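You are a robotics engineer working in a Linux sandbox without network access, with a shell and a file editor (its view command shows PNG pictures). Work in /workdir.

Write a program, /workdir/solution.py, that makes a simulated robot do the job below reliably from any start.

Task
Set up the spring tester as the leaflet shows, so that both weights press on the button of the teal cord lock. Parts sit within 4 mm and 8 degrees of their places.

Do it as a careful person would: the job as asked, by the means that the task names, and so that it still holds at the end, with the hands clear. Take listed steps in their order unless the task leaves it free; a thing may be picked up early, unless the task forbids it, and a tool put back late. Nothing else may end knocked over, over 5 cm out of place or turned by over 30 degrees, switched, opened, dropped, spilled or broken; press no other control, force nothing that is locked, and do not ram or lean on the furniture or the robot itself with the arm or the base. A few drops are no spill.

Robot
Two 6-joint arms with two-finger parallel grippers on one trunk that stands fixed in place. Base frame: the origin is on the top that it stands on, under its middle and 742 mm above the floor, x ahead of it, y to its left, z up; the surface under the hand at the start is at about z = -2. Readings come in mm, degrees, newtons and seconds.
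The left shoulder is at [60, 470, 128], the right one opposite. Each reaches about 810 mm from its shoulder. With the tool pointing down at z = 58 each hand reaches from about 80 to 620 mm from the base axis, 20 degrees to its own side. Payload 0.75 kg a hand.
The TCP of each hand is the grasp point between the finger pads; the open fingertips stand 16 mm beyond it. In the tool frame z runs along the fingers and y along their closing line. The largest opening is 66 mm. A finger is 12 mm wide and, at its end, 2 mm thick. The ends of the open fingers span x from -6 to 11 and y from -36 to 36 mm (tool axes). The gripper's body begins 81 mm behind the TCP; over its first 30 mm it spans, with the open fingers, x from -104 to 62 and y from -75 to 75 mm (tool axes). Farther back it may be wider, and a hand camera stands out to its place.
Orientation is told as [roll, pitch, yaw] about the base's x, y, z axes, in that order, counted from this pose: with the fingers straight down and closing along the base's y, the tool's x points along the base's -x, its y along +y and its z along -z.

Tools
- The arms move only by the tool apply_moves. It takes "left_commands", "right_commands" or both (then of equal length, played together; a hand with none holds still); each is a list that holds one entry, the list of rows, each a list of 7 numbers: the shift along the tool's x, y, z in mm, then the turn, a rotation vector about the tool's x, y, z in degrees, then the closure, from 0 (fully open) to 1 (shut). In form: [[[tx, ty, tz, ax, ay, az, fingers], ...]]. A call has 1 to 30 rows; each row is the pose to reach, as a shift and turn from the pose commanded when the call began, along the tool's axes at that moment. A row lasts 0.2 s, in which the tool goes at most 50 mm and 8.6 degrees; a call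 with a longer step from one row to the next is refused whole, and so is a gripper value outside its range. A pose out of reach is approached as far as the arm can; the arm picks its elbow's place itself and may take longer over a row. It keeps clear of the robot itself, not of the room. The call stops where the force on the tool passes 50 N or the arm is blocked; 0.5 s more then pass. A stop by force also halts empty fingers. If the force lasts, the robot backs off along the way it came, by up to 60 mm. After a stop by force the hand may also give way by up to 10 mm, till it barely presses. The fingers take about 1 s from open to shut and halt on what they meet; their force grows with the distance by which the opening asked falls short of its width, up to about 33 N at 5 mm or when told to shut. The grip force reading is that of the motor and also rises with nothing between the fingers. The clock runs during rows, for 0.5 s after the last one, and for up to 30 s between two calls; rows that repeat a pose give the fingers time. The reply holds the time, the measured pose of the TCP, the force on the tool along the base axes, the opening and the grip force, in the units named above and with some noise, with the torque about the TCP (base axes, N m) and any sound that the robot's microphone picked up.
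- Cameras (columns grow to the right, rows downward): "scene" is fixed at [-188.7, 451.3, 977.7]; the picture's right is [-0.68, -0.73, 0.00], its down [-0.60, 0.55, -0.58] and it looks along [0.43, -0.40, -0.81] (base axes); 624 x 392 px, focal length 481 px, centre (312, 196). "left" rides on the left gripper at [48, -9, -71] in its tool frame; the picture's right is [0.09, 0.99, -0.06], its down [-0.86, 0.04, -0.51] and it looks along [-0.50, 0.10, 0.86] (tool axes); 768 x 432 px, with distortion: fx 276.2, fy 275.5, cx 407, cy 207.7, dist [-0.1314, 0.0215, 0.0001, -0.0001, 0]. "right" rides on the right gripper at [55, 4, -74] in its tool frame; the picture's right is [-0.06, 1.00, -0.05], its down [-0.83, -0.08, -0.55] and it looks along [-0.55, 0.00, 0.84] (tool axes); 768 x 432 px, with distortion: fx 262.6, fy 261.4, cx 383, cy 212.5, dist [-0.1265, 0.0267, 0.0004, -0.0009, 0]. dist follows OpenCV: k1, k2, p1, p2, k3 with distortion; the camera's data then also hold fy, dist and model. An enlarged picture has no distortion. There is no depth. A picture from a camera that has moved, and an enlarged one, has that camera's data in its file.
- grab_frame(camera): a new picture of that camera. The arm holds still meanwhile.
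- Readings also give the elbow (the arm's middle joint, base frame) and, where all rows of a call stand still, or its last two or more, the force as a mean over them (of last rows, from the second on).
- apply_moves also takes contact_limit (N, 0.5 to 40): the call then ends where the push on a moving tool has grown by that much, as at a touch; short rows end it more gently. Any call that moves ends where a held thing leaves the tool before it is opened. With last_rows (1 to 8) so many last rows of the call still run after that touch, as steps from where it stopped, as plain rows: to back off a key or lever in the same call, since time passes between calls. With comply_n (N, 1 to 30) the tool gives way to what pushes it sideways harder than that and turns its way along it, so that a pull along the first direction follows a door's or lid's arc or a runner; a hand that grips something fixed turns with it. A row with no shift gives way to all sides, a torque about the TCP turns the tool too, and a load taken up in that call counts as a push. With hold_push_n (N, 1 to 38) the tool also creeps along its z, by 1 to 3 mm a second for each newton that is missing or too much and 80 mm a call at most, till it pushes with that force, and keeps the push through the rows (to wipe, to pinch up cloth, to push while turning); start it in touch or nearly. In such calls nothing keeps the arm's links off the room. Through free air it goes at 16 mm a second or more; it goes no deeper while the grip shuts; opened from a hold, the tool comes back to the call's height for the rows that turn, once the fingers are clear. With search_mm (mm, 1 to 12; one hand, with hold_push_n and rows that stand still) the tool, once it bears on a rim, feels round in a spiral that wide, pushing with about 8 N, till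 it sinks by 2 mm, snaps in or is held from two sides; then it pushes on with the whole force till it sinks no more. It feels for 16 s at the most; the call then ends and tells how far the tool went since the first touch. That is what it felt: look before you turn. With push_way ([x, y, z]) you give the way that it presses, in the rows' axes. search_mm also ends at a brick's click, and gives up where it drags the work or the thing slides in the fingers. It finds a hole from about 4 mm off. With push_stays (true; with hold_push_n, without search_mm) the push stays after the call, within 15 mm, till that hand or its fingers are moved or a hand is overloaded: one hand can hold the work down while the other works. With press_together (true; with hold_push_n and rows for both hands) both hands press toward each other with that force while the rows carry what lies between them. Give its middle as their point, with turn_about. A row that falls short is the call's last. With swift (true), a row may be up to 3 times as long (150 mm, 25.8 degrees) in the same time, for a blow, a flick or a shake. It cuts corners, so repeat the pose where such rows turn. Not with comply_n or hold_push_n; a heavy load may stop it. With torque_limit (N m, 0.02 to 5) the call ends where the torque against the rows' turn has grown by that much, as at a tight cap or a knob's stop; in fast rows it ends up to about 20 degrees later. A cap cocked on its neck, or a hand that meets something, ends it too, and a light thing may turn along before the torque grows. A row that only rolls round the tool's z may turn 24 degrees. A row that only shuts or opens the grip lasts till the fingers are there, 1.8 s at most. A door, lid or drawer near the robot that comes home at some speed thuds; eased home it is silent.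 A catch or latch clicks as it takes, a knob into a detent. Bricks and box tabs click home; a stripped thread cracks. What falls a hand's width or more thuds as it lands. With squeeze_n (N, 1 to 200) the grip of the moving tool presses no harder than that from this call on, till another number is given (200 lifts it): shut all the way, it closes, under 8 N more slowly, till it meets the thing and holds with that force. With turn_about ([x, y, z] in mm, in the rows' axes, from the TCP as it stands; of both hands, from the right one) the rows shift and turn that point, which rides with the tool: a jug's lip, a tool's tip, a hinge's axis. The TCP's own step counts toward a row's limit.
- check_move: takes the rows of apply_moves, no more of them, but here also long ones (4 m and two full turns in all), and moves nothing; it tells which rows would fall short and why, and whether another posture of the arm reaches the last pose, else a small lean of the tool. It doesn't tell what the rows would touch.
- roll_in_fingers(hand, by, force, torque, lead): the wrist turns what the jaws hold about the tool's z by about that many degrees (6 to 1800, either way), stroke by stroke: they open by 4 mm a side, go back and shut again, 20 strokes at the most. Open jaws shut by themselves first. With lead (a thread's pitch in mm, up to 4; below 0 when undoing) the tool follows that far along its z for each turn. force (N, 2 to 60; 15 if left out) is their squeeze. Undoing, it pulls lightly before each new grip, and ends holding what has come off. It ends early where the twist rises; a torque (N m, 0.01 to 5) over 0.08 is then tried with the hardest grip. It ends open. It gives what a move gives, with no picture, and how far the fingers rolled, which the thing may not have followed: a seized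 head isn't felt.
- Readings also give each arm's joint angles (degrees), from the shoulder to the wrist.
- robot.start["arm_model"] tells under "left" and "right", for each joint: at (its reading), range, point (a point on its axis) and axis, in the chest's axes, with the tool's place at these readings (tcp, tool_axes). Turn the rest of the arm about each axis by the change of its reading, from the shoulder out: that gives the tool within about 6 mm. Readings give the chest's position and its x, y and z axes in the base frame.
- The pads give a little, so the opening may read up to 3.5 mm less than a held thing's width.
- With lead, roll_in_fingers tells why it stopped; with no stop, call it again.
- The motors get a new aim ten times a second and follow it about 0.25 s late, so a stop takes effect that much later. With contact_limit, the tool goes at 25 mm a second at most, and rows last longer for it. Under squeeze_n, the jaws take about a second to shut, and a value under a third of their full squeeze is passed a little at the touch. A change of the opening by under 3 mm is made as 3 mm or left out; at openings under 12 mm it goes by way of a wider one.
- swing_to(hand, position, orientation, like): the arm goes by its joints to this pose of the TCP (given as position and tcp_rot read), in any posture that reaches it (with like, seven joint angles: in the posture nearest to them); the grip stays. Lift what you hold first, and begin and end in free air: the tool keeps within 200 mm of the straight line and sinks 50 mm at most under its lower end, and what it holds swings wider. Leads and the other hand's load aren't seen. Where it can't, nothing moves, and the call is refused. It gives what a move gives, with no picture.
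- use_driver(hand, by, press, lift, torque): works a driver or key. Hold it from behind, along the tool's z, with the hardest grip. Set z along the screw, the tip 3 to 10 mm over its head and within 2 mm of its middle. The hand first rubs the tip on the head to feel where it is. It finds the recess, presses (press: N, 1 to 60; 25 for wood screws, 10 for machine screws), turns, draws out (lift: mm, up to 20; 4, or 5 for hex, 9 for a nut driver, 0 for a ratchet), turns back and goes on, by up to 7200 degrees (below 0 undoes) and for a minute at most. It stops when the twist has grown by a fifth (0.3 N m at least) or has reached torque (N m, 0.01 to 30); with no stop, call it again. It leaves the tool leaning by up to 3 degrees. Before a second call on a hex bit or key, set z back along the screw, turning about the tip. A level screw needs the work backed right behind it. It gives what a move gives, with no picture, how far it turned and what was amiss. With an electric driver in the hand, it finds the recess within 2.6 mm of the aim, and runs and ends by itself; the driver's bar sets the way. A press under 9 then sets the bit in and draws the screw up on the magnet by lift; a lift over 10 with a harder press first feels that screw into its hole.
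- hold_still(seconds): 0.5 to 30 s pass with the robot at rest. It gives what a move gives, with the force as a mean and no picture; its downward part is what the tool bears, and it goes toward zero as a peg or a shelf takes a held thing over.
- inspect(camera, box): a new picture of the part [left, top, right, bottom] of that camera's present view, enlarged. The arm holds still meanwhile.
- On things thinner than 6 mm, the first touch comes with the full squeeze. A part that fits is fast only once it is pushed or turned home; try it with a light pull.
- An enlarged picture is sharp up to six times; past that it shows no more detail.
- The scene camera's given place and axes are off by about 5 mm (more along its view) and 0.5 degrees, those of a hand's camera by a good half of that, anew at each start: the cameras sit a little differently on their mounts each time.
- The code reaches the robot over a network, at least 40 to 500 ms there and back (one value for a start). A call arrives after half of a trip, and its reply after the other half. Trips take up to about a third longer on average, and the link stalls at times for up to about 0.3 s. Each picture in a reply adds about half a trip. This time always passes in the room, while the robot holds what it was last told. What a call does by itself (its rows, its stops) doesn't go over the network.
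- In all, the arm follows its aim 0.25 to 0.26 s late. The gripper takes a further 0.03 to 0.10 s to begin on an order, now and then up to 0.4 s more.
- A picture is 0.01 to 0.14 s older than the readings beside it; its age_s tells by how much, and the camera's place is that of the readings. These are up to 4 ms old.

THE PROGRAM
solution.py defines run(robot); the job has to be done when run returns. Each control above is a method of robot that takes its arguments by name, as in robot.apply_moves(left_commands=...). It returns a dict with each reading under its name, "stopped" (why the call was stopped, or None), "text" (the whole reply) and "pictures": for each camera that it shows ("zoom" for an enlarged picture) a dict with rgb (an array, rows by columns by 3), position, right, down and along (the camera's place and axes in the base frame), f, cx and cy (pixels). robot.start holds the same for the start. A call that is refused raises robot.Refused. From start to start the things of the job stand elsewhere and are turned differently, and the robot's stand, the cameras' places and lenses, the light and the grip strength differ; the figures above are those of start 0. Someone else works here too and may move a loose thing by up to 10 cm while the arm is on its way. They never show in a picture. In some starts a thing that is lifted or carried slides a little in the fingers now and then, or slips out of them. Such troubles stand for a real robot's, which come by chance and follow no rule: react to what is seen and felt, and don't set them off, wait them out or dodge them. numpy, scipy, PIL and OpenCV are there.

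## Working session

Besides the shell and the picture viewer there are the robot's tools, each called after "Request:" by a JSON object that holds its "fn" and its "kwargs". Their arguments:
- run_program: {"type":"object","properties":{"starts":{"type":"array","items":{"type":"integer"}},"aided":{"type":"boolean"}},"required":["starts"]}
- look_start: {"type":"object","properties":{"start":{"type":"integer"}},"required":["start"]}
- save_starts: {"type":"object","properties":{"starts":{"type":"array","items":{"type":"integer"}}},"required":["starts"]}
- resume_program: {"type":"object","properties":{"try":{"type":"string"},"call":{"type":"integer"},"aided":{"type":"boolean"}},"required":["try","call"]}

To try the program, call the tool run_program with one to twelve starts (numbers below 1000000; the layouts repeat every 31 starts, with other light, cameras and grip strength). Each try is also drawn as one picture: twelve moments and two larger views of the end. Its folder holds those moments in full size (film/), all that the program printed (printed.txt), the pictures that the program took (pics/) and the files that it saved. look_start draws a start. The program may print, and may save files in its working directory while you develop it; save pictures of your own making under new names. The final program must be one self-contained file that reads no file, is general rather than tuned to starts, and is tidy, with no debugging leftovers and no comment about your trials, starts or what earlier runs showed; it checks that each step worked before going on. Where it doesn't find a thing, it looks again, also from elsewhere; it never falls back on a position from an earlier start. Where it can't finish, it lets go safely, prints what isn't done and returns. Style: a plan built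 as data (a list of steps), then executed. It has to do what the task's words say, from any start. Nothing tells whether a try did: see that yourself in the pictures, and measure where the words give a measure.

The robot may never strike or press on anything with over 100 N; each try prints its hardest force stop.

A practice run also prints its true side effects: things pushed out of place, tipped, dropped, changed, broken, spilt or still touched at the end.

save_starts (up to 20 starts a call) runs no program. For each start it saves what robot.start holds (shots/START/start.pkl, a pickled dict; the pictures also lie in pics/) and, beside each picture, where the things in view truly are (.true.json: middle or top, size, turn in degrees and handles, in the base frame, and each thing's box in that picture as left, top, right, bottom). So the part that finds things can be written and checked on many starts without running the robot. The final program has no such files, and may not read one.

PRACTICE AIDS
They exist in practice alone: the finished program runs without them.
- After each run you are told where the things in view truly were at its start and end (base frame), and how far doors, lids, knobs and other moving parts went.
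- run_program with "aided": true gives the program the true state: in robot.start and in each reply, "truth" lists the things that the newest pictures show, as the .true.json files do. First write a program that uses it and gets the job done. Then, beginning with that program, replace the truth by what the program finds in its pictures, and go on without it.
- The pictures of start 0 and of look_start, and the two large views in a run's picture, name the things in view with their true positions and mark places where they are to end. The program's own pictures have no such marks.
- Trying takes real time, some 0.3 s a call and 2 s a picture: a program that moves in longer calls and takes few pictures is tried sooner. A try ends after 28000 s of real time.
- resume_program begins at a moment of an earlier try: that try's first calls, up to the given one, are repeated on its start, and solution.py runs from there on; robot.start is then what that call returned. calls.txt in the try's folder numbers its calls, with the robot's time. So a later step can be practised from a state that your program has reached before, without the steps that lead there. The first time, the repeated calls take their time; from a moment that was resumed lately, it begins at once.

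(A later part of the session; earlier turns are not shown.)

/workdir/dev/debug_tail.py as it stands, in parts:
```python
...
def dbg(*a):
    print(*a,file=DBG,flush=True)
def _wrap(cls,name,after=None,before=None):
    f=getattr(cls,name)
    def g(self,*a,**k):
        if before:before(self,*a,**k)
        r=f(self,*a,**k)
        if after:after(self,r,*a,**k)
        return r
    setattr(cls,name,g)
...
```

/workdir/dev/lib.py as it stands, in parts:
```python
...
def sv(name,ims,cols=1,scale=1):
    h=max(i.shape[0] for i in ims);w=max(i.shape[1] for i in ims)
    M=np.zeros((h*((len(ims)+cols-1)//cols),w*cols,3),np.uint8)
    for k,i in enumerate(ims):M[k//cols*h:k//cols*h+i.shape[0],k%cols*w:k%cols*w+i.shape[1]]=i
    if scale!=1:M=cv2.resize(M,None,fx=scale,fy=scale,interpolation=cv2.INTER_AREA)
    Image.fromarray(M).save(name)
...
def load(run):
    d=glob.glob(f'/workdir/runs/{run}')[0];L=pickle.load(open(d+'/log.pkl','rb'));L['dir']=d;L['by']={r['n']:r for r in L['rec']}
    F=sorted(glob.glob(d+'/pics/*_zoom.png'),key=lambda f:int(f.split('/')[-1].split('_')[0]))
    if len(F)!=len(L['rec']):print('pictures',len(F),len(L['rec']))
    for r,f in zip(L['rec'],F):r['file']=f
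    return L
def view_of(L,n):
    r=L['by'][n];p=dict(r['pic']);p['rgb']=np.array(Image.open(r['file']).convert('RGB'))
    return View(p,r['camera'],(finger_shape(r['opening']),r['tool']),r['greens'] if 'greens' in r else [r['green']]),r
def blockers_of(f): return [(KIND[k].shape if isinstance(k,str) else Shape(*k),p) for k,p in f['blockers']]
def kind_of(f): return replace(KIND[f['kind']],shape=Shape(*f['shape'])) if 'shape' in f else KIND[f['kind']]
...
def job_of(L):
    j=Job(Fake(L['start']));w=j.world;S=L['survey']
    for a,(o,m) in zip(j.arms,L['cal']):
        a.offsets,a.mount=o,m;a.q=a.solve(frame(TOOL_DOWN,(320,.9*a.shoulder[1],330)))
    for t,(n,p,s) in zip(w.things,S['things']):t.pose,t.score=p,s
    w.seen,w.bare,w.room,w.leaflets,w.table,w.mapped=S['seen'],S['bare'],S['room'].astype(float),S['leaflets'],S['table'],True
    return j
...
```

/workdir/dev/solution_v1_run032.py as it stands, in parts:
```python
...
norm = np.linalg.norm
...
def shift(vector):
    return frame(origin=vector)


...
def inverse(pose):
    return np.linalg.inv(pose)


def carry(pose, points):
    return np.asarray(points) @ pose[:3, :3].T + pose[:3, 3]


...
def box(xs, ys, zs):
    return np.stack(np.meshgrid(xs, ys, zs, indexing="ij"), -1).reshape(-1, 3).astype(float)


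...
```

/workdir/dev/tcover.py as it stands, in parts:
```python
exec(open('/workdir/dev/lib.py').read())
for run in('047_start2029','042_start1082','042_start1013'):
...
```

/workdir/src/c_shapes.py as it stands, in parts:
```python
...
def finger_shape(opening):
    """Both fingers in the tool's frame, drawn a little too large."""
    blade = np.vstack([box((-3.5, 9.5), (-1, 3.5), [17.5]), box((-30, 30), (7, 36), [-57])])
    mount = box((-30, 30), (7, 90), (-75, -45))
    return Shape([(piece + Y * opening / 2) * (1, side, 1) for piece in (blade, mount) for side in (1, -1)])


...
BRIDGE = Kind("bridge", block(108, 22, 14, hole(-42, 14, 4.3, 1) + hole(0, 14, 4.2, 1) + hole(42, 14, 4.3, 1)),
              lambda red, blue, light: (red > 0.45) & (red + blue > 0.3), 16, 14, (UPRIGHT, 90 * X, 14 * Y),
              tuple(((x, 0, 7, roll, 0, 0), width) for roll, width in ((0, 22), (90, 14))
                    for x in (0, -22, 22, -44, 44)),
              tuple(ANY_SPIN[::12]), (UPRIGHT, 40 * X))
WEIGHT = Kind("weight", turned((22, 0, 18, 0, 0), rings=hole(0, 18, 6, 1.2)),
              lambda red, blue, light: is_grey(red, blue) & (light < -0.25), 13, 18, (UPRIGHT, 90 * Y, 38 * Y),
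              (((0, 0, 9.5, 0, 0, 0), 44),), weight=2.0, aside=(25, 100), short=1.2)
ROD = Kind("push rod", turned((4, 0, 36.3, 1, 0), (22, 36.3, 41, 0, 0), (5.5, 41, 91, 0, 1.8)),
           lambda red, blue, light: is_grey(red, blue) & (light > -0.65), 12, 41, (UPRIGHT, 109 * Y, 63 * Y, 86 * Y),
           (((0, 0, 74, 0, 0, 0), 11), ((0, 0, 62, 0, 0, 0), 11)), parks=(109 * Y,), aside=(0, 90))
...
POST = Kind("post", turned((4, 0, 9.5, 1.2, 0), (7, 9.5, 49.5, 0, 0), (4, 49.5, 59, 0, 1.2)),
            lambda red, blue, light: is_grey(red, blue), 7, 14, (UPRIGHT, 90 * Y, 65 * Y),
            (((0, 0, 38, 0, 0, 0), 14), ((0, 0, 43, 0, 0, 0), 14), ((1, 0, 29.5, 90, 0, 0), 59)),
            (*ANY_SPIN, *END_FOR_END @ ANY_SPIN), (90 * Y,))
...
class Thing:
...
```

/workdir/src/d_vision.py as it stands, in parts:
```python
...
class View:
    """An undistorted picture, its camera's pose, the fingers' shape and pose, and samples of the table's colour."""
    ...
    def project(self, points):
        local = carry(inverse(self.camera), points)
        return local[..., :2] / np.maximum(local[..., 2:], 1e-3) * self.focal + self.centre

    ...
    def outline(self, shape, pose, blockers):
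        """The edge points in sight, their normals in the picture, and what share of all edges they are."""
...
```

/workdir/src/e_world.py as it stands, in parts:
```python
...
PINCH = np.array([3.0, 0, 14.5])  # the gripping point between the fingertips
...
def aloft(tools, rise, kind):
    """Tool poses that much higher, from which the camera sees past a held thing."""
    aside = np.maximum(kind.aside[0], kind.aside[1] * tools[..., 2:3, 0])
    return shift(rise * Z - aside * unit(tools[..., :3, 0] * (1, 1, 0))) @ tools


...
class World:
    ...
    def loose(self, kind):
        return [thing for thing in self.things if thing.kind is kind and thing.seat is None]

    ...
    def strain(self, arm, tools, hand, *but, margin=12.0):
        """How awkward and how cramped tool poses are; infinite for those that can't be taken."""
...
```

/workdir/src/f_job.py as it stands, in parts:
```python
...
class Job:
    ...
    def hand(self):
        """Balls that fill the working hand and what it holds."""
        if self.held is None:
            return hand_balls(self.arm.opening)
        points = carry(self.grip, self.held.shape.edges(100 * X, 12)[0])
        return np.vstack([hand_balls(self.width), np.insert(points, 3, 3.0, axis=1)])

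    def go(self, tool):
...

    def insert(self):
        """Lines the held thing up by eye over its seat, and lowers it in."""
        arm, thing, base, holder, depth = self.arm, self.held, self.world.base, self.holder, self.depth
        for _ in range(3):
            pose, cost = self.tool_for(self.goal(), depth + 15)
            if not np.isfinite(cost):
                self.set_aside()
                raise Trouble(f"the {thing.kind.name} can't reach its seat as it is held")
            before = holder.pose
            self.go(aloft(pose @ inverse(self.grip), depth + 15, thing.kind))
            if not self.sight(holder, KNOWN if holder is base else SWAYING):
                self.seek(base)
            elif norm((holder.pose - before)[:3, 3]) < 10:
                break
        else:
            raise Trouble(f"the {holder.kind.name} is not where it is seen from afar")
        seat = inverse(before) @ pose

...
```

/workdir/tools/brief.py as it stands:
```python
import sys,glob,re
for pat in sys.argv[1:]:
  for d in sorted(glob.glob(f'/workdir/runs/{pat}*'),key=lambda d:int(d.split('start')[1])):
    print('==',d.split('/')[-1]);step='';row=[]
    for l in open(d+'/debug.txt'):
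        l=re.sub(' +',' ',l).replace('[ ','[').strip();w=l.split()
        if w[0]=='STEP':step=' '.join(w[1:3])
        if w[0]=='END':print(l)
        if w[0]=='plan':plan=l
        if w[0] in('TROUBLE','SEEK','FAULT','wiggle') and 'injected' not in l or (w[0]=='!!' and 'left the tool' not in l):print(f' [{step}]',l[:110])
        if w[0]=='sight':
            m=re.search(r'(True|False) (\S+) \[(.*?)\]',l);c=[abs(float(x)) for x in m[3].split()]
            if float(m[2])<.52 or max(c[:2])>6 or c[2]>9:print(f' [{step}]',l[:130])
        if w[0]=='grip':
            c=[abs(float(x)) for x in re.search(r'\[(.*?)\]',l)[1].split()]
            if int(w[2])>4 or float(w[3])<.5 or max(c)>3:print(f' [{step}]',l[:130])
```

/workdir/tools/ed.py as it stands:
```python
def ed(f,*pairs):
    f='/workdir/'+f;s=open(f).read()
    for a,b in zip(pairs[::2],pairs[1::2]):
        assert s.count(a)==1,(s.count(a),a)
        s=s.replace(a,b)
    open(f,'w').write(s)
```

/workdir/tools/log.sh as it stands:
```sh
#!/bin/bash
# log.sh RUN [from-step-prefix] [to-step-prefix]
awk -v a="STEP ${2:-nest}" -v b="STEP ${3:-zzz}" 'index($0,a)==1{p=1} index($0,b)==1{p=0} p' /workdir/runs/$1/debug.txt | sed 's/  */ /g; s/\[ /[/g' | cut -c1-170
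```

```bash
cd /workdir; python3 tools/brief.py 048 | cut -c1-140; tools/log.sh 048_start2029 "push rod" "first weight" | awk '$1!="examine" || $0 ~ / 0\.[4-9][0-9]* at/' | head -70 | cut -c1-150
```

```text
== 048_start1020
 [nest into] FAULT lose holder
 [nest into] SEEK base
 [cord lock] sight 199 cord lock True 0.47 [-1.01 3.17 0.05 0.3 -0.09 0.21] at [191.8 -30. -1.4] z[0.27 0.96 0. ] err [1.8 -0. 0.6]
 [cord lock] grip 208 67 0.39 [-1.64 1.11 -1.7 0.15 -3.91 -0.2 ] 9.9 at [191.5 -27.5 26.7] z[0.27 0.96 0.08] err [2.5 -0.5 0.7]
 [cord lock] grip 212 4 0.57 [0.12 -0.04 0.31 0.03 3.52 -0.05] 9.9 at [114.2 -66.3 30.6] z[-0.06 -0.01 1. ] err [2.2 -0.3 0.6]
 [cord lock] FAULT lose holder
 [cord lock] SEEK base
 [first post] FAULT lose holder
 [first post] SEEK base
 [second post] FAULT lose holder
 [second post] SEEK base
 [bridge onto] FAULT lose holder
 [bridge onto] SEEK base
 [bridge onto] grip 380 4 0.64 [0.79 0.04 3.34 -0.15 0.18 0.03] 21.6 at [313.7 66.3 77.8] z[0.01 -0. 1. ] err [3.7 -1.7 0.8]
 [push rod] FAULT lose holder
 [push rod] SEEK base
 [first weight] FAULT lose holder
 [first weight] SEEK base
 [second weight] FAULT lose holder
 [second weight] SEEK base
 [second weight] sight 543 push rod True 0.51 [-1.23 -0.02 1.17 0.56 0.95 0. ] at [312.8 63.7 80.7] z[0.03 -0.02 1. ] err [2.8 -2.3 1.7]
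END call 553 t 1103.6 cpu 149
== 048_start1082
 [nest into] FAULT lose holder
 [nest into] SEEK base
 [cord lock] sight 190 cord lock True 0.49 [-0.1 3.07 -1.52 0.13 -0.04 1.78] at [191.1 -30. -1.1] z[0.27 0.96 -0.01] err [1.1 -0. 0.9]
 [cord lock] grip 199 67 0.36 [-0.24 -0.05 -0.7 -0.01 -5.67 0.02] 9.9 at [191.2 -29.6 26.6] z[0.27 0.96 0.09] err [2.2 -0.6 0.6]
 [cord lock] FAULT lose holder
 [cord lock] SEEK base
 [first post] FAULT lose holder
 [first post] SEEK base
 [second post] FAULT lose holder
 [second post] SEEK base
 [bridge onto] TROUBLE 357 the right arm stopped: stopped in row 8 (right hand): the held thing left the tool; the commanded 
 [bridge onto] SEEK bridge
 [bridge onto] FAULT lose holder
 [bridge onto] SEEK base
 [bridge onto] sight 388 base True 0.49 [1.15 0.39 -0.48 0.01 -0.38 -0.07] at [312.4 66.3 2.6] z[0. -0.01 1. ] err [2.4 -0.7 0.6]
 [push rod] FAULT lose holder
 [push rod] SEEK base
 [first weight] FAULT lose holder
 [first weight] SEEK base
 [second weight] FAULT lose holder
 [second weight] SEEK base
 [second weight] grip 536 4 0.63 [1.09 -0.05 -1.35 -0.61 4.07 -0.15] 43.3 at [312.1 61. 141.3] z[0. -0.09 1. ] err [4.1 -3. 0.3]
END call 560 t 1284.9 cpu 155
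== 048_start2029
 [nest into] sight 185 base False 0.31 [0.57 -2.04 -0.13 0.24 -1.05 0.68] at [143.9 207.9 -2.7] z[-0.02 -0. 1. ] err [1.9 -4.1 -1.7]
 [nest into] FAULT lose holder
 [nest into] SEEK base
 [nest into] grip 201 4 0.76 [-0.35 -0.01 3.23 -0.13 0.14 -0.02] 22.4 at [140. 208.1 21.1] z[0. 0.03 1. ] err [1. -0.9 -0.9]
 [cord lock] FAULT lose holder
 [cord lock] SEEK base
 [cord lock] grip 269 4 0.74 [0.29 0. 4.76 -0.05 -0.71 0.01] 9.9 at [141.6 211.5 34. ] z[0.02 0.01 1. ] err [0.6 -1.5 -2. ]
 [first post] FAULT lose holder
 [first post] SEEK base
 [second post] FAULT lose holder
 [second post] SEEK base
 [second post] sight 352 base True 0.41 [0.64 -0.52 0.5 0.01 0.27 -0.03] at [142.8 209.6 -3.4] z[0.01 0. 1. ] err [0.8 -2.4 -2.4]
 [second post] sight 357 base True 0.39 [0.18 0. 0.51 -0.02 -0.01 0.17] at [143. 209.6 -2.9] z[0.01 0. 1. ] err [1. -2.4 -1.9]
 [second post] sight 369 base True 0.36 [0.13 -0.06 0.23 0. 0. -0.01] at [143.1 209.5 -2.7] z[0.01 0. 1. ] err [1.1 -2.5 -1.7]
 [bridge onto] FAULT lose holder
 [bridge onto] SEEK base
 [bridge onto] sight 397 base True 0.39 [-0.4 -0.39 -0.49 0.02 -0.04 -0. ] at [143.3 209.9 -2.3] z[0.01 -0. 1. ] err [1.3 -2.1 -1.3]
 [bridge onto] grip 398 4 0.73 [-0. 0.08 0.79 -0.23 4.02 -0.1 ] 21.3 at [144.2 209.8 75.7] z[-0.06 0.02 1. ] err [0.2 -1.2 -1.3]
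 [bridge onto] sight 402 base True 0.37 [0.06 0.17 0.23 -0.01 -0. 0.03] at [143. 210.2 -2.4] z[0.01 -0. 1. ] err [1. -1.8 -1.4]
 [push rod] FAULT lose holder
 [push rod] SEEK base
 [push rod] sight 434 base False 0.21 [-0.82 -0.19 0.39 0.02 0.17 0.11] at [142.9 210.1 -2.1] z[0.01 -0. 1. ] err [0.9 -1.9 -1.1]
 [push rod] SEEK base
 [push rod] sight 441 base False 0.2 [-0.92 -0.33 -0.1 -0.37 -0.33 0.17] at [142.9 209.8 -1.9] z[-0. 0. 1.] err [0.9 -2.2 -0.9]
 [push rod] SEEK base
 [push rod] TROUBLE 446 the base is not where it is seen from afar
 [push rod] sight 449 base False 0.21 [-0.88 0.27 -0.54 -0.17 -0.2 -0. ] at [143. 210.1 -1.8] z[0. -0. 1.] err [1. -1.9 -0.8]
 [push rod] SEEK base
 [push rod] sight 473 base False 0.23 [0.77 -0.91 0.58 0.08 0.22 0.32] at [142.6 210. -2.3] z[-0. -0. 1.] err [0.6 -2. -1.3]
 [push rod] SEEK base
 [push rod] sight 496 base False 0.25 [0.01 0.41 0.13 0.11 0.07 0.01] at [143.3 210.2 -1.7] z[0. 0.01 1. ] err [1.3 -1.8 -0.7]
 [push rod] SEEK base
 [push rod] TROUBLE 513 the left arm stopped: stopped in row 4 (left hand): the held thing left the tool; the commanded po
 [push rod] SEEK push rod
 [push rod] TROUBLE 587 the right arm stopped: stopped in row 9 (right hand): the held thing left the tool; the commanded 
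 [push rod] SEEK push rod
 [push rod] grip 622 4 0.66 [-0.07 0.05 0.52 -0.02 3.37 -0.09] 9.5 at [275.4 115. 36.5] z[-0.68 -0.68 -0.27] err [0.4 -1. -0.5]
 [first weight] FAULT lose holder
 [first weight] SEEK base
 [first weight] sight 737 push rod True 0.44 [-0.5 0.87 -0.12 -0.29 -0.52 0. ] at [143.2 211. 77.4] z[-0.02 0.02 1. ] err [1.2 -1. -0.6]
 [first weight] grip 738 67 0.57 [-0.83 -0.04 7.88 0.37 3.8 0.03] 42.2 at [142.9 185.4 139.2] z[-0. -0.06 1. ] err [1.9 -1.6 -1.8]
 [second weight] FAULT lose holder
 [second weight] SEEK base
 [second weight] sight 826 push rod True 0.36 [1.29 -0.75 1.25 -0.68 -0.6 0. ] at [144.6 210. 74.3] z[-0.03 0.04 1. ] err [1.6 -2. -3.7]
END call 854 t 1709.5 cpu 452
STEP push rod through the bridge call 415 t 759.8 cpu 173
 plan push rod left 0.7 lean 8.0 [-56. -67. 93. -4. 58. 53.] None 0.7 s
 go 417 left [280. 129. 116.] [-56. -70. 89. -4. 65. 52.] off [-0.2 -0.1 -0.8]
 sight 419 push rod True 0.83 [2.88 2.02 0.13 0.04 -0.11 0.01] at [282.5 131.7 33.9] z[0. 0. 1.] err [1.5 0.7 -2.1]
 plan push rod left 0.5 lean 8.0 [-55. -67. 93. -4. 58. 54.] None 0.7 s
 settle 1 [0.22 0.05 -0.91] [0.07 0.07 0.07]
 line 421 [0.08 0.04 0.93] [-0.7, 2.2, -0.5]
 settle 0 [0.08 0.04 0.93] [0.05 -0.01 0.08]
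 grip 426 4 0.67 [-1.21 1.12 -0.04 -0.03 -0.38 0.04] 9.5 at [283.8 130.3 73.4] z[0. 0.01 1. ] err [1.8 0.3 -1.6]
 go 427 left [144. 210. 165.] [-69. -90. 104. -4. 81. 129.] off [0.2 -1. -0.5]
 FAULT lose holder
 SEEK base
 go 428 left [98. 41. 282.] [-90. -67. 53. 12. 98. 122.] off [-0.4 -0.3 0. ]
 examine 431 base 0.64 at [144. 210.3 -2. ] z[0. -0. 1.] err [2. -1.7 -1. ]
 go 432 left [144. 211. 166.] [-70. -90. 103. -2. 82. 142.] off [-0.7 -0.3 0.6]
 sight 434 base False 0.21 [-0.82 -0.19 0.39 0.02 0.17 0.11] at [142.9 210.1 -2.1] z[0.01 -0. 1. ] err [0.9 -1.9 -1.1]
 SEEK base
 go 435 left [98. 41. 282.] [-90. -67. 53. 11. 98. 122.] off [-0.5 -0.5 0.1]
 examine 438 base 0.63 at [143.7 210.3 -1.8] z[0. -0.01 1. ] err [1.7 -1.7 -0.8]
 go 439 left [143. 210. 166.] [-69. -91. 104. -3. 81. 128.] off [-0. -0.1 0.1]
 sight 441 base False 0.2 [-0.92 -0.33 -0.1 -0.37 -0.33 0.17] at [142.9 209.8 -1.9] z[-0. 0. 1.] err [0.9 -2.2 -0.9]
 SEEK base
 go 442 left [98. 41. 282.] [-90. -67. 53. 11. 98. 122.] off [-0.2 0.2 0.8]
 examine 446 base 0.64 at [143.7 209.9 -1.8] z[0. -0. 1.] err [1.7 -2.1 -0.8]
 TROUBLE 446 the base is not where it is seen from afar
 go 447 left [143. 210. 166.] [-70. -90. 103. -2. 82. 142.] off [-0.1 -0.8 -0.4]
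 sight 449 base False 0.21 [-0.88 0.27 -0.54 -0.17 -0.2 -0. ] at [143. 210.1 -1.8] z[0. -0. 1.] err [1. -1.9 -0.8]
 SEEK base
 go 451 left [334. 253. 282.] [-44. -75. 65. 11. 107. 48.] off [1.2 -0.4 -0.4]
 go 454 left [334. 353. 282.] [-31. -87. 78. 12. 103. 62.] off [0.3 -1.1 -0.5]
 go 457 left [256. 257. 282.] [-50. -85. 76. 5. 108. 11.] off [0.4 -0.7 -0.2]
 go 460 left [182. 144. 282.] [-77. -79. 69. 13. 102. 76.] off [0.7 -0.2 0.4]
 go 463 left [409. 248. 282.] [-39. -66. 52. 13. 104. 84.] off [-0.2 -0.7 0.5]
 go 466 left [406. 357. 282.] [-23. -71. 59. 10. 109. 39.] off [0.8 -0.8 0. ]
 examine 469 base 0.67 at [141.8 210.9 -3.4] z[-0. 0. 1.] err [-0.2 -1.1 -2.4]
 go 471 left [140. 212. 164.] [-71. -90. 104. -2. 82. 142.] off [0.3 0. -0. ]
 sight 473 base False 0.23 [0.77 -0.91 0.58 0.08 0.22 0.32] at [142.6 210. -2.3] z[-0. -0. 1.] err [0.6 -2. -1.3]
 SEEK base
 go 475 left [334. 253. 282.] [-44. -75. 65. 11. 107. 48.] off [0.8 0.4 -0.5]
 go 478 left [334. 353. 282.] [-31. -87. 78. 12. 103. 62.] off [0.4 -0.5 0.2]
 go 481 left [256. 257. 282.] [-50. -85. 76. 5. 108. 11.] off [-0.6 0.5 -0.5]
 go 484 left [182. 144. 282.] [-76. -79. 69. 13. 102. 76.] off [0.5 0.4 -0.2]
 go 487 left [409. 248. 282.] [-39. -66. 52. 13. 105. 85.] off [-0.6 0.2 1. ]
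 go 490 left [269. 94. 263.] [-58. -63. 52. -7. 101. 91.] off [0.2 -1.3 -0.1]
 examine 493 base 0.66 at [143.2 209.8 -2.3] z[0. 0.01 1. ] err [1.2 -2.2 -1.3]
 go 494 left [143. 212. 165.] [-70. -90. 104. -2. 81. 143.] off [0.1 0.4 0.2]
 sight 496 base False 0.25 [0.01 0.41 0.13 0.11 0.07 0.01] at [143.3 210.2 -1.7] z[0. 0.01 1. ] err [1.3 -1.8 -0.7]
 SEEK base
 go 498 left [334. 253. 282.] [-44. -75. 65. 11. 107. 48.] off [0.1 -1. 0.3]
 go 501 left [334. 353. 282.] [-31. -87. 78. 12. 103. 62.] off [0.8 -0.1 0.1]
 go 504 left [256. 257. 282.] [-50. -85. 76. 5. 108. 11.] off [-0.5 -0.4 -0.4]
 go 507 left [182. 144. 282.] [-76. -79. 69. 13. 102. 76.] off [0.7 -0.3 0.3]
 go 510 left [409. 248. 282.] [-39. -66. 52. 13. 105. 84.] off [-0.9 -0.9 0.2]
 !! 513 stopped in row 4 (left hand): the held thing left the tool; the commanded pose is now the measured one []
 TROUBLE 513 the left arm stopped: stopped in row 4 (left hand): the held thing left the tool; the commanded pose is now the measured one
 sync 514 left [0.31 -0.39 -0. ] 0.7999999999999545
 SEEK push rod
 go 517 left [459. 335. 263.] [-16. -64. 54. -7. 103. 103.] off [-2.5 0.5 -1.3]
 examine 520 push rod 0.56 at [320.7 101.6 8.3] z[-0.5 -0.8 -0.32] err [0.7 0.6 -0.7]
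 go 523 left [327. 259. 282.] [-39. -75. 65. 2. 110. -9.] off [-0.6 0.8 -0.7]
 go 530 left [402. 259. 282.] [-33. -62. 46. 3. 115. -3.] off [-1.4 1.7 0.4]
 examine 533 push rod 0.57 at [321.3 101. 7.9] z[-0.5 -0.8 -0.32] err [1.3 0. -1.1]
 go 536 left [177. 159. 282.] [-68. -78. 68. -3. 107. -39.] off [0.2 -0.4 -0.7]
 go 546 left [315. 109. 263.] [-58. -68. 59. 7. 90. -27.] off [0.4 1. -0.7]
 go 553 left [341. 165. 263.] [-53. -64. 54. 13. 104. -111.] off [-0. -0.6 -0.4]
 go 560 left [81. 106. 263.] [-93. -74. 67. 12. 102. -121.] off [-0.3 0.3 -0.9]
 examine 563 base 0.63 at [144. 210.6 -2.2] z[0. -0. 1.] err [2. -1.4 -1.2]
 plan push rod right 25.0 lean 11.0 [67. -28. 40. -6. 68. 11.] (array([306.42, 144.42, 22.98]), array([-0.67, -0.67, -0.33])) 9.7 s
 go 569 left [320. 423. 330.] [-12. -94. 75. 3. 108. -11.] off [-0.2 0.1 -1.1]
 go 572 right [307. 79. 68.] [67. -30. 33. -6. 76. 11.] off [2.2 1.1 0.5]
```

```bash
cd /workdir; cat > dev/showfit.py <<'E'
exec(open('/workdir/dev/lib.py').read())
L=load(sys.argv[1]);ims=[]
for n in map(int,sys.argv[2:]):
    v,r=view_of(L,n);im=(255*(v.image/255)**.7).astype('u1')
    if r['fits']:
        f=max(r['fits'],key=lambda f:f['score'])
        p,_,share=v.outline(kind_of(f).shape,f['pose'],blockers_of(f));print(n,f['kind'],'score %.2f share %.2f'%(f['score'],share),len(p))
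        for u in v.project(carry(f['pose'],p)):cv2.circle(im,tuple(np.round(u).astype(int).tolist()),1,(255,0,255),-1)
    cv2.putText(im,str(n),(5,25),0,.8,(255,255,0),2);ims.append(im)
sv('v/a.png',ims,3 if len(ims)>4 else 2,.6)
E
python3 dev/showfit.py 048_start2029 352 369 397 434 737 826
```

```text
352 base score 0.41 share 0.13 62
369 base score 0.36 share 0.10 49
397 base score 0.39 share 0.11 62
434 base score 0.21 share 0.06 26
737 push rod score 0.44 share 0.19 31
826 push rod score 0.36 share 0.23 43
```

View /workdir/v/a.png

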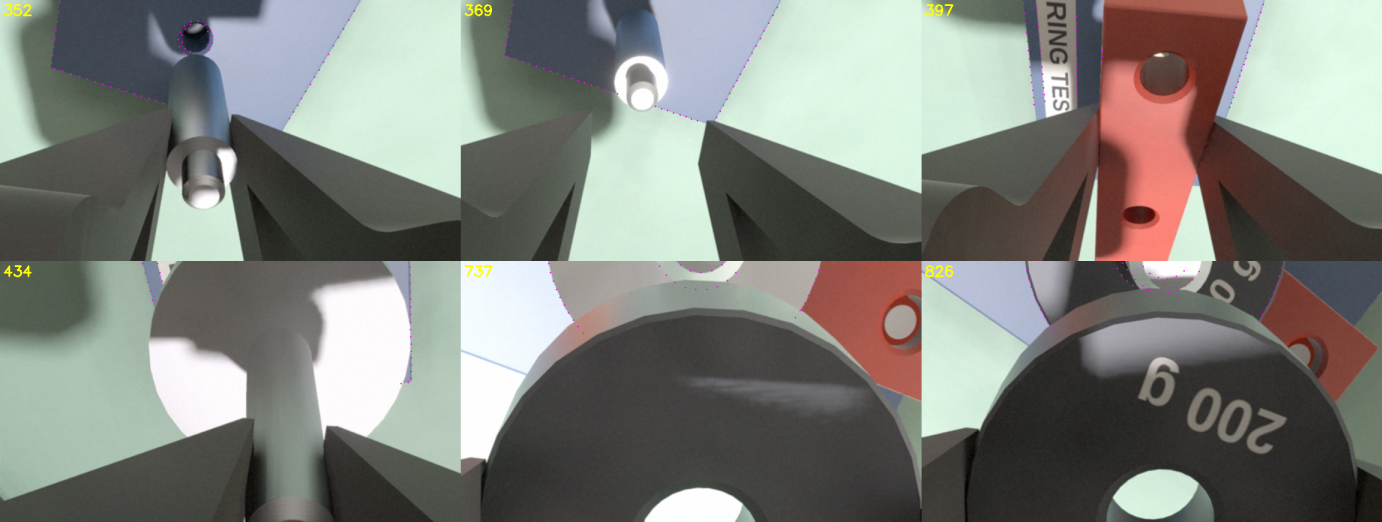

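```bash
cd /workdir; cat > /tmp/e2.py <<'E'
exec(open('/workdir/tools/ed.py').read())
ed('src/f_job.py',
'''    def insert(self):''','''    def lookout(self, tool):
        """The nearest pose to a given one from which the camera sees enough of the holder past the held thing."""
        arm, thing, holder, fingers = self.arm, self.held, self.holder, finger_shape(self.arm.opening)
        for offset in sorted(box(*[range(-60, 61, 30)] * 2, (0, 35, 70)), key=norm):
            way = shift(np.linspace(offset, 0, 6)) @ tool
            view = View(arm.lens, way[0] @ arm.mount, (fingers, way[0]), arm.greens)
            share = view.outline(holder.shape, holder.pose, [(thing.shape, way[0] @ self.grip)])[2]
            costs = self.world.strain(arm, way, self.hand(), thing)
            if share > (0.3 if offset.any() else 0.2) and costs.max() < costs[-1] + 1.5:
                return way[0]
        return tool

    def insert(self):''',
'self.go(aloft(pose @ inverse(self.grip), depth + 15, thing.kind))','self.go(self.lookout(aloft(pose @ inverse(self.grip), depth + 15, thing.kind)))')
E
python3 /tmp/e2.py
cat >> dev/debug_tail.py <<'E'
_wrap(Job,'lookout',lambda j,r,T:dbg('  LOOKOUT',j.held.kind.name,(r-T)[:3,3]) if abs(r-T).max()>0 else None)
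E
sed -i "s/'FAULT','wiggle')/'FAULT','wiggle','LOOKOUT')/" tools/brief.py
cat > dev/tlook.py <<'E'
exec(open('/workdir/dev/lib.py').read())
L=load('048_start2029');j=job_of(L);w=j.world;w.workers=j.arms
for n,k in((352,POST),(397,BRIDGE),(434,ROD),(737,WEIGHT),(826,WEIGHT)):
    r=L['by'][n];f=r['fits'][0];j.arm=j.arms[r['side']=='right'];j.arm.opening=r['opening'];j.width=k.grips[0][1]
    j.holder=Thing(kind_of(f));j.holder.pose=f['start'];j.held=w.loose(k)[0]
    b=min(blockers_of(f),key=lambda b:norm(carry(b[1],b[0].middle)-carry(r['tool'],PINCH)));j.grip=inverse(r['tool'])@b[1]
    v=View(j.arm.lens,r['tool']@j.arm.mount,(finger_shape(r['opening']),r['tool']),[])
    t=time.time();T=j.lookout(r['tool']);print(n,k.name,v.outline(j.holder.shape,f['start'],[b])[2],(T-r['tool'])[:3,3],(inverse(r['tool'])@T)[:3,3],time.time()-t)
E
python3 dev/tlook.py; ./build.sh debug
```

```text
352 post 0.1078838174273859 [ 60. -30.   0.] [60.29 28.13 -8.62] 0.2815866470336914
397 bridge 0.09380530973451327 [  0. -30.   0.] [ 8.13 28.81 -1.98] 0.04532814025878906
434 push rod 0.04390243902439024 [60. 60.  0.] [ 20.25 -82.35  -2.95] 0.7424960136413574
737 weight 0.07878787878787878 [30. 30. 35.] [ 34.65  29.49 -30.9 ] 0.11146259307861328
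826 weight 0.07368421052631578 [30. 30.  0.] [21.97 36.22  2.35] 0.06512761116027832
1577 solution.py
```

Request:
{"fn": "run_program", "kwargs": {"starts": [2029,1013,1021,1048,1041,1096], "aided": true}}

```text
start 2029: the program ran to its end; ended at 940 s after 538 calls; force stops 0; side effects: none; picture: runs/049_start2029/film.png
truly, at the start (base frame, mm): tester base middle [142.0, 212.0, -1.0], turned 163.0 degrees; brass nest middle [58.0, 273.0, -2.0], turned 68.0 degrees; cord lock middle [154.0, 67.0, -5.0], turned 168.0 degrees; tester post middle [288.0, 412.0, 32.0], turned 129.0 degrees; tester post middle [337.0, 408.0, 32.0], turned 7.0 degrees; guide bridge middle [223.0, -118.0, -3.0], turned 154.0 degrees; push rod middle [281.0, 131.0, 36.0], turned 142.0 degrees; ring weight middle [312.0, 258.0, -1.0], turned 161.0 degrees; ring weight middle [281.0, 4.0, -1.0], turned 163.0 degrees; leaflet middle [375.0, -515.0, 123.0], turned -73.0 degrees; barrel rack middle [119.0, -312.0, -1.0], turned -117.0 degrees; tester rack middle [309.0, 368.0, 1.0], turned -94.0 degrees
truly, at the end (base frame, mm): tester base middle [142.0, 212.0, -1.0], turned 163.0 degrees; brass nest middle [142.0, 212.0, 10.0], turned 87.0 degrees; cord lock middle [142.0, 212.0, 18.0], turned -2.0 degrees; tester post middle [102.0, 224.0, 28.0], turned -33.0 degrees; tester post middle [183.0, 200.0, 28.0], turned -40.0 degrees; guide bridge middle [142.0, 212.0, 55.0], turned -17.0 degrees; push rod middle [142.0, 213.0, 76.0], turned 57.0 degrees; ring weight middle [143.0, 213.0, 81.0], turned 144.0 degrees; ring weight middle [142.0, 213.0, 99.0], turned 162.0 degrees; leaflet middle [370.0, -520.0, 123.0], turned -72.0 degrees; tester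 rack middle [309.0, 369.0, 1.0], turned -94.0 degrees; teal lock button middle [142.0, 212.0, 28.0], slid to 1.3 (shut 0.0, open 4.0)
truly, parts that move: teal lock button slides from 0 (shut) to 4 (open) mm: -0 at the start, -0 to 1.3 on the way, 1.3 at the end
push rod through the bridge: the base is not where it is seen from afar
The spring tester is set up.

start 1013: the program ran to its end; ended at 944 s after 533 calls; force stops 0; side effects: none; picture: runs/049_start1013/film.png
truly, at the start (base frame, mm): tester base middle [369.0, 209.0, 2.0], turned -100.0 degrees; brass nest middle [203.0, 122.0, 1.0], turned 169.0 degrees; cord lock middle [214.0, 60.0, -1.0], turned 76.0 degrees; tester post middle [329.0, 414.0, 35.0], turned 38.0 degrees; tester post middle [370.0, 443.0, 35.0], turned -156.0 degrees; guide bridge middle [143.0, -3.0, 0.0], turned 172.0 degrees; push rod middle [335.0, 68.0, 39.0], turned -57.0 degrees; ring weight middle [266.0, 156.0, 2.0], turned 43.0 degrees; ring weight middle [282.0, -20.0, 2.0], turned 66.0 degrees; teal lock button middle [212.0, 49.0, -1.0], slid to -0.0 (shut 0.0, open 4.0); tester rack middle [374.0, 395.0, 4.0], turned -54.0 degrees; leaflet middle [575.0, 91.0, 126.0], turned -99.0 degrees; large lock barrel middle [149.0, -240.0, 19.0], turned -78.0 degrees; large lock barrel middle [141.0, -278.0, 19.0], turned -138.0 degrees; barrel rack middle [141.0, -278.0, 2.0], turned -103.0 degrees; large lock barrel middle [132.0, -315.0, 19.0], turned -93.0 degrees
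truly, at the end (base frame, mm): tester base middle [369.0, 209.0, 2.0], turned -100.0 degrees; brass nest middle [369.0, 209.0, 13.0], turned -162.0 degrees; cord lock middle [370.0, 209.0, 21.0], turned 83.0 degrees; tester post middle [376.0, 250.0, 31.0], turned 24.0 degrees; tester post middle [362.0, 167.0, 31.0], turned -158.0 degrees; guide bridge middle [369.0, 208.0, 58.0], turned 80.0 degrees; push rod middle [369.0, 208.0, 80.0], turned -36.0 degrees; ring weight middle [369.0, 208.0, 84.0], turned 79.0 degrees; ring weight middle [368.0, 208.0, 102.0], turned 98.0 degrees; leaflet middle [454.0, -506.0, 126.0], turned -117.0 degrees; tester rack middle [376.0, 395.0, 4.0], turned -55.0 degrees; teal lock button middle [369.0, 209.0, 31.0], slid to 1.2 (shut 0.0, open 4.0); large lock barrel middle [132.0, -315.0, 19.0], turned -93.0 degrees; large lock barrel middle [141.0, -278.0, 19.0], turned -138.0 degrees; large lock barrel middle [149.0, -240.0, 19.0], turned -78.0 degrees; barrel rack middle [141.0, -278.0, 2.0], turned -103.0 degrees
truly, parts that move: teal lock button slides from 0 (shut) to 4 (open) mm: -0 at the start, -0 to 1.2 on the way, 1.2 at the end
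The spring tester is set up.

start 1021: the program ran to its end; ended at 980 s after 508 calls; force stops 0; side effects: none; picture: runs/049_start1021/film.png
truly, at the start (base frame, mm): tester base middle [209.0, 52.0, 2.0], turned -96.0 degrees; brass nest middle [282.0, -138.0, 1.0], turned 82.0 degrees; cord lock middle [387.0, 103.0, -2.0], turned -35.0 degrees; tester post middle [252.0, 241.0, 35.0], turned -30.0 degrees; tester post middle [302.0, 239.0, 35.0], turned 133.0 degrees; guide bridge middle [166.0, -168.0, 0.0], turned 106.0 degrees; push rod middle [169.0, 315.0, 38.0], turned 38.0 degrees; ring weight middle [367.0, -109.0, 2.0], turned -95.0 degrees; ring weight middle [404.0, -162.0, 2.0], turned 133.0 degrees; leaflet middle [535.0, 86.0, 125.0], turned -80.0 degrees; teal lock button middle [378.0, 109.0, -2.0], slid to -0.0 (shut 0.0, open 4.0); tester rack middle [275.0, 198.0, 4.0], turned -92.0 degrees; large lock barrel middle [280.0, -395.0, 18.0], turned -74.0 degrees; large lock barrel middle [274.0, -433.0, 18.0], turned -134.0 degrees
truly, at the end (base frame, mm): tester base middle [209.0, 52.0, 2.0], turned -96.0 degrees; brass nest middle [209.0, 52.0, 13.0], turned 95.0 degrees; cord lock middle [209.0, 52.0, 20.0], turned 10.0 degrees; tester post middle [205.0, 10.0, 31.0], turned -63.0 degrees; tester post middle [214.0, 93.0, 31.0], turned 114.0 degrees; guide bridge middle [209.0, 51.0, 58.0], turned 84.0 degrees; push rod middle [210.0, 51.0, 79.0], turned 50.0 degrees; ring weight middle [210.0, 50.0, 102.0], turned -72.0 degrees; ring weight middle [210.0, 50.0, 84.0], turned 156.0 degrees; large lock barrel middle [280.0, -395.0, 18.0], turned -74.0 degrees; large lock barrel middle [274.0, -433.0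, 18.0], turned -134.0 degrees; large lock barrel middle [268.0, -470.0, 18.0], turned -89.0 degrees; barrel rack middle [274.0, -433.0, 2.0], turned -99.0 degrees; leaflet middle [603.0, -546.0, 125.0], turned -77.0 degrees; tester rack middle [275.0, 198.0, 4.0], turned -92.0 degrees
truly, parts that move: teal lock button slides from 0 (shut) to 4 (open) mm: -0 at the start, -0 to 1.3 on the way, 1.3 at the end
The spring tester is set up.

start 1048: the program ran to its end; ended at 879 s after 503 calls; force stops 0; side effects: none; picture: runs/049_start1048/film.png
truly, at the start (base frame, mm): tester base middle [204.0, -1.0, 7.0], turned -35.0 degrees; brass nest middle [66.0, -151.0, 6.0], turned -121.0 degrees; cord lock middle [359.0, -44.0, 3.0], turned -43.0 degrees; tester post middle [177.0, 286.0, 40.0], turned 0.0 degrees; tester post middle [224.0, 303.0, 40.0], turned 117.0 degrees; guide bridge middle [323.0, -226.0, 5.0], turned -119.0 degrees; push rod middle [177.0, 139.0, 43.0], turned -26.0 degrees; ring weight middle [44.0, -202.0, 7.0], turned 98.0 degrees; ring weight middle [296.0, 127.0, 7.0], turned -98.0 degrees; teal lock button middle [351.0, -37.0, 3.0], slid to -0.0 (shut 0.0, open 4.0); leaflet middle [543.0, 114.0, 130.0], turned -96.0 degrees; tester rack middle [215.0, 255.0, 9.0], turned -70.0 degrees; large lock barrel middle [286.0, -366.0, 23.0], turned -59.0 degrees; large lock barrel middle [290.0, -403.0, 23.0], turned -119.0 degrees; barrel rack middle [290.0, -403.0, 7.0], turned -84.0 degrees
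truly, at the end (base frame, mm): tester base middle [204.0, -1.0, 7.0], turned -35.0 degrees; brass nest middle [204.0, -1.0, 18.0], turned -138.0 degrees; cord lock middle [204.0, -1.0, 25.0], turned -20.0 degrees; tester post middle [238.0, -25.0, 36.0], turned 4.0 degrees; tester post middle [169.0, 23.0, 36.0], turned 78.0 degrees; guide bridge middle [204.0, -1.0, 63.0], turned -35.0 degrees; push rod middle [203.0, 0.0, 84.0], turned -30.0 degrees; ring weight middle [203.0, 1.0, 107.0], turned 75.0 degrees; ring weight middle [203.0, 1.0, 89.0], turned -117.0 degrees; large lock barrel middle [294.0, -441.0, 23.0], turned -74.0 degrees; large lock barrel middle [290.0, -403.0, 23.0], turned -119.0 degrees; large lock barrel middle [286.0, -366.0, 23.0], turned -59.0 degrees; barrel rack middle [290.0, -403.0, 7.0], turned -84.0 degrees; leaflet middle [550.0, -551.0, 130.0], turned -59.0 degrees; tester rack middle [215.0, 255.0, 9.0], turned -71.0 degrees; leaflet middle [543.0, 114.0, 130.0], turned -96.0 degrees
truly, parts that move: teal lock button slides from 0 (shut) to 4 (open) mm: -0 at the start, -0 to 1.2 on the way, 1.2 at the end
The spring tester is set up.

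start 1041: the program ran to its end; ended at 861 s after 513 calls; force stops 0; side effects: none; picture: runs/049_start1041/film.png
truly, at the start (base frame, mm): tester base middle [293.0, 40.0, 8.0], turned 49.0 degrees; brass nest middle [166.0, 59.0, 7.0], turned -74.0 degrees; cord lock middle [250.0, 188.0, 4.0], turned 30.0 degrees; tester post middle [331.0, 298.0, 41.0], turned -170.0 degrees; tester post middle [380.0, 307.0, 41.0], turned 126.0 degrees; guide bridge middle [378.0, -165.0, 6.0], turned 42.0 degrees; push rod middle [346.0, 402.0, 44.0], turned -46.0 degrees; ring weight middle [238.0, -151.0, 8.0], turned -28.0 degrees; ring weight middle [173.0, -226.0, 8.0], turned 101.0 degrees; teal lock button middle [240.0, 183.0, 4.0], slid to -0.0 (shut 0.0, open 4.0); tester rack middle [363.0, 261.0, 10.0], turned -80.0 degrees; leaflet middle [579.0, 119.0, 131.0], turned -102.0 degrees; large lock barrel middle [232.0, -301.0, 24.0], turned -95.0 degrees; large lock barrel middle [214.0, -334.0, 24.0], turned -155.0 degrees; barrel rack middle [214.0, -334.0, 8.0], turned -120.0 degrees; large lock barrel middle [195.0, -367.0, 24.0], turned -110.0 degrees
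truly, at the end (base frame, mm): tester base middle [293.0, 40.0, 8.0], turned 49.0 degrees; brass nest middle [293.0, 40.0, 19.0], turned -52.0 degrees; cord lock middle [293.0, 40.0, 26.0], turned 64.0 degrees; tester post middle [320.0, 71.0, 37.0], turned 174.0 degrees; tester post middle [266.0, 8.0, 37.0], turned 90.0 degrees; guide bridge middle [293.0, 39.0, 64.0], turned 49.0 degrees; push rod middle [293.0, 38.0, 85.0], turned -97.0 degrees; ring weight middle [292.0, 37.0, 90.0], turned -23.0 degrees; ring weight middle [293.0, 36.0, 108.0], turned 107.0 degrees; large lock barrel middle [195.0, -367.0, 24.0], turned -110.0 degrees; large lock barrel middle [214.0, -334.0, 24.0], turned -155.0 degrees; leaflet middle [478.0, -592.0, 131.0], turned -81.0 degrees; large lock barrel middle [232.0, -301.0, 24.0], turned -95.0 degrees; barrel rack middle [214.0, -334.0, 8.0], turned -120.0 degrees; tester rack middle [363.0, 262.0, 10.0], turned -79.0 degrees
truly, parts that move: teal lock button slides from 0 (shut) to 4 (open) mm: -0 at the start, -0 to 1.3 on the way, 1.3 at the end
The spring tester is set up.

start 1096: the program ran to its end; ended at 1007 s after 522 calls; force stops 0; side effects: none; picture: runs/049_start1096/film.png
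truly, at the start (base frame, mm): tester base middle [261.0, -78.0, 7.0], turned 70.0 degrees; brass nest middle [124.0, -80.0, 6.0], turned -99.0 degrees; cord lock middle [319.0, -101.0, 4.0], turned -170.0 degrees; tester post middle [321.0, 200.0, 40.0], turned -147.0 degrees; tester post middle [370.0, 192.0, 40.0], turned 98.0 degrees; guide bridge middle [279.0, -243.0, 5.0], turned -159.0 degrees; push rod middle [212.0, 175.0, 44.0], turned -166.0 degrees; ring weight middle [62.0, -263.0, 8.0], turned -146.0 degrees; ring weight middle [168.0, -219.0, 8.0], turned 101.0 degrees; tester rack middle [338.0, 155.0, 9.0], turned -100.0 degrees; teal lock button middle [330.0, -99.0, 4.0], slid to -0.0 (shut 0.0, open 4.0); leaflet middle [560.0, -102.0, 131.0], turned -98.0 degrees; barrel rack middle [254.0, -476.0, 7.0], turned -98.0 degrees; large lock barrel middle [249.0, -513.0, 24.0], turned -88.0 degrees
truly, at the end (base frame, mm): tester base middle [261.0, -78.0, 7.0], turned 70.0 degrees; brass nest middle [261.0, -78.0, 18.0], turned -74.0 degrees; cord lock middle [261.0, -78.0, 26.0], turned 40.0 degrees; tester post middle [275.0, -39.0, 36.0], turned -170.0 degrees; tester post middle [247.0, -118.0, 36.0], turned 77.0 degrees; guide bridge middle [261.0, -78.0, 63.0], turned -110.0 degrees; push rod middle [261.0, -79.0, 85.0], turned -166.0 degrees; ring weight middle [261.0, -80.0, 108.0], turned 180.0 degrees; ring weight middle [261.0, -80.0, 89.0], turned 101.0 degrees; large lock barrel middle [259.0, -438.0, 24.0], turned -73.0 degrees; large lock barrel middle [254.0, -476.0, 24.0], turned -133.0 degrees; large lock barrel middle [249.0, -513.0, 24.0], turned -88.0 degrees; barrel rack middle [254.0, -476.0, 7.0], turned -98.0 degrees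; leaflet middle [473.0, -726.0, 131.0], turned -113.0 degrees; tester rack middle [338.0, 155.0, 9.0], turned -100.0 degrees
truly, parts that move: teal lock button slides from 0 (shut) to 4 (open) mm: -0 at the start, -0 to 1.2 on the way, 1.2 at the end
The spring tester is set up.
```

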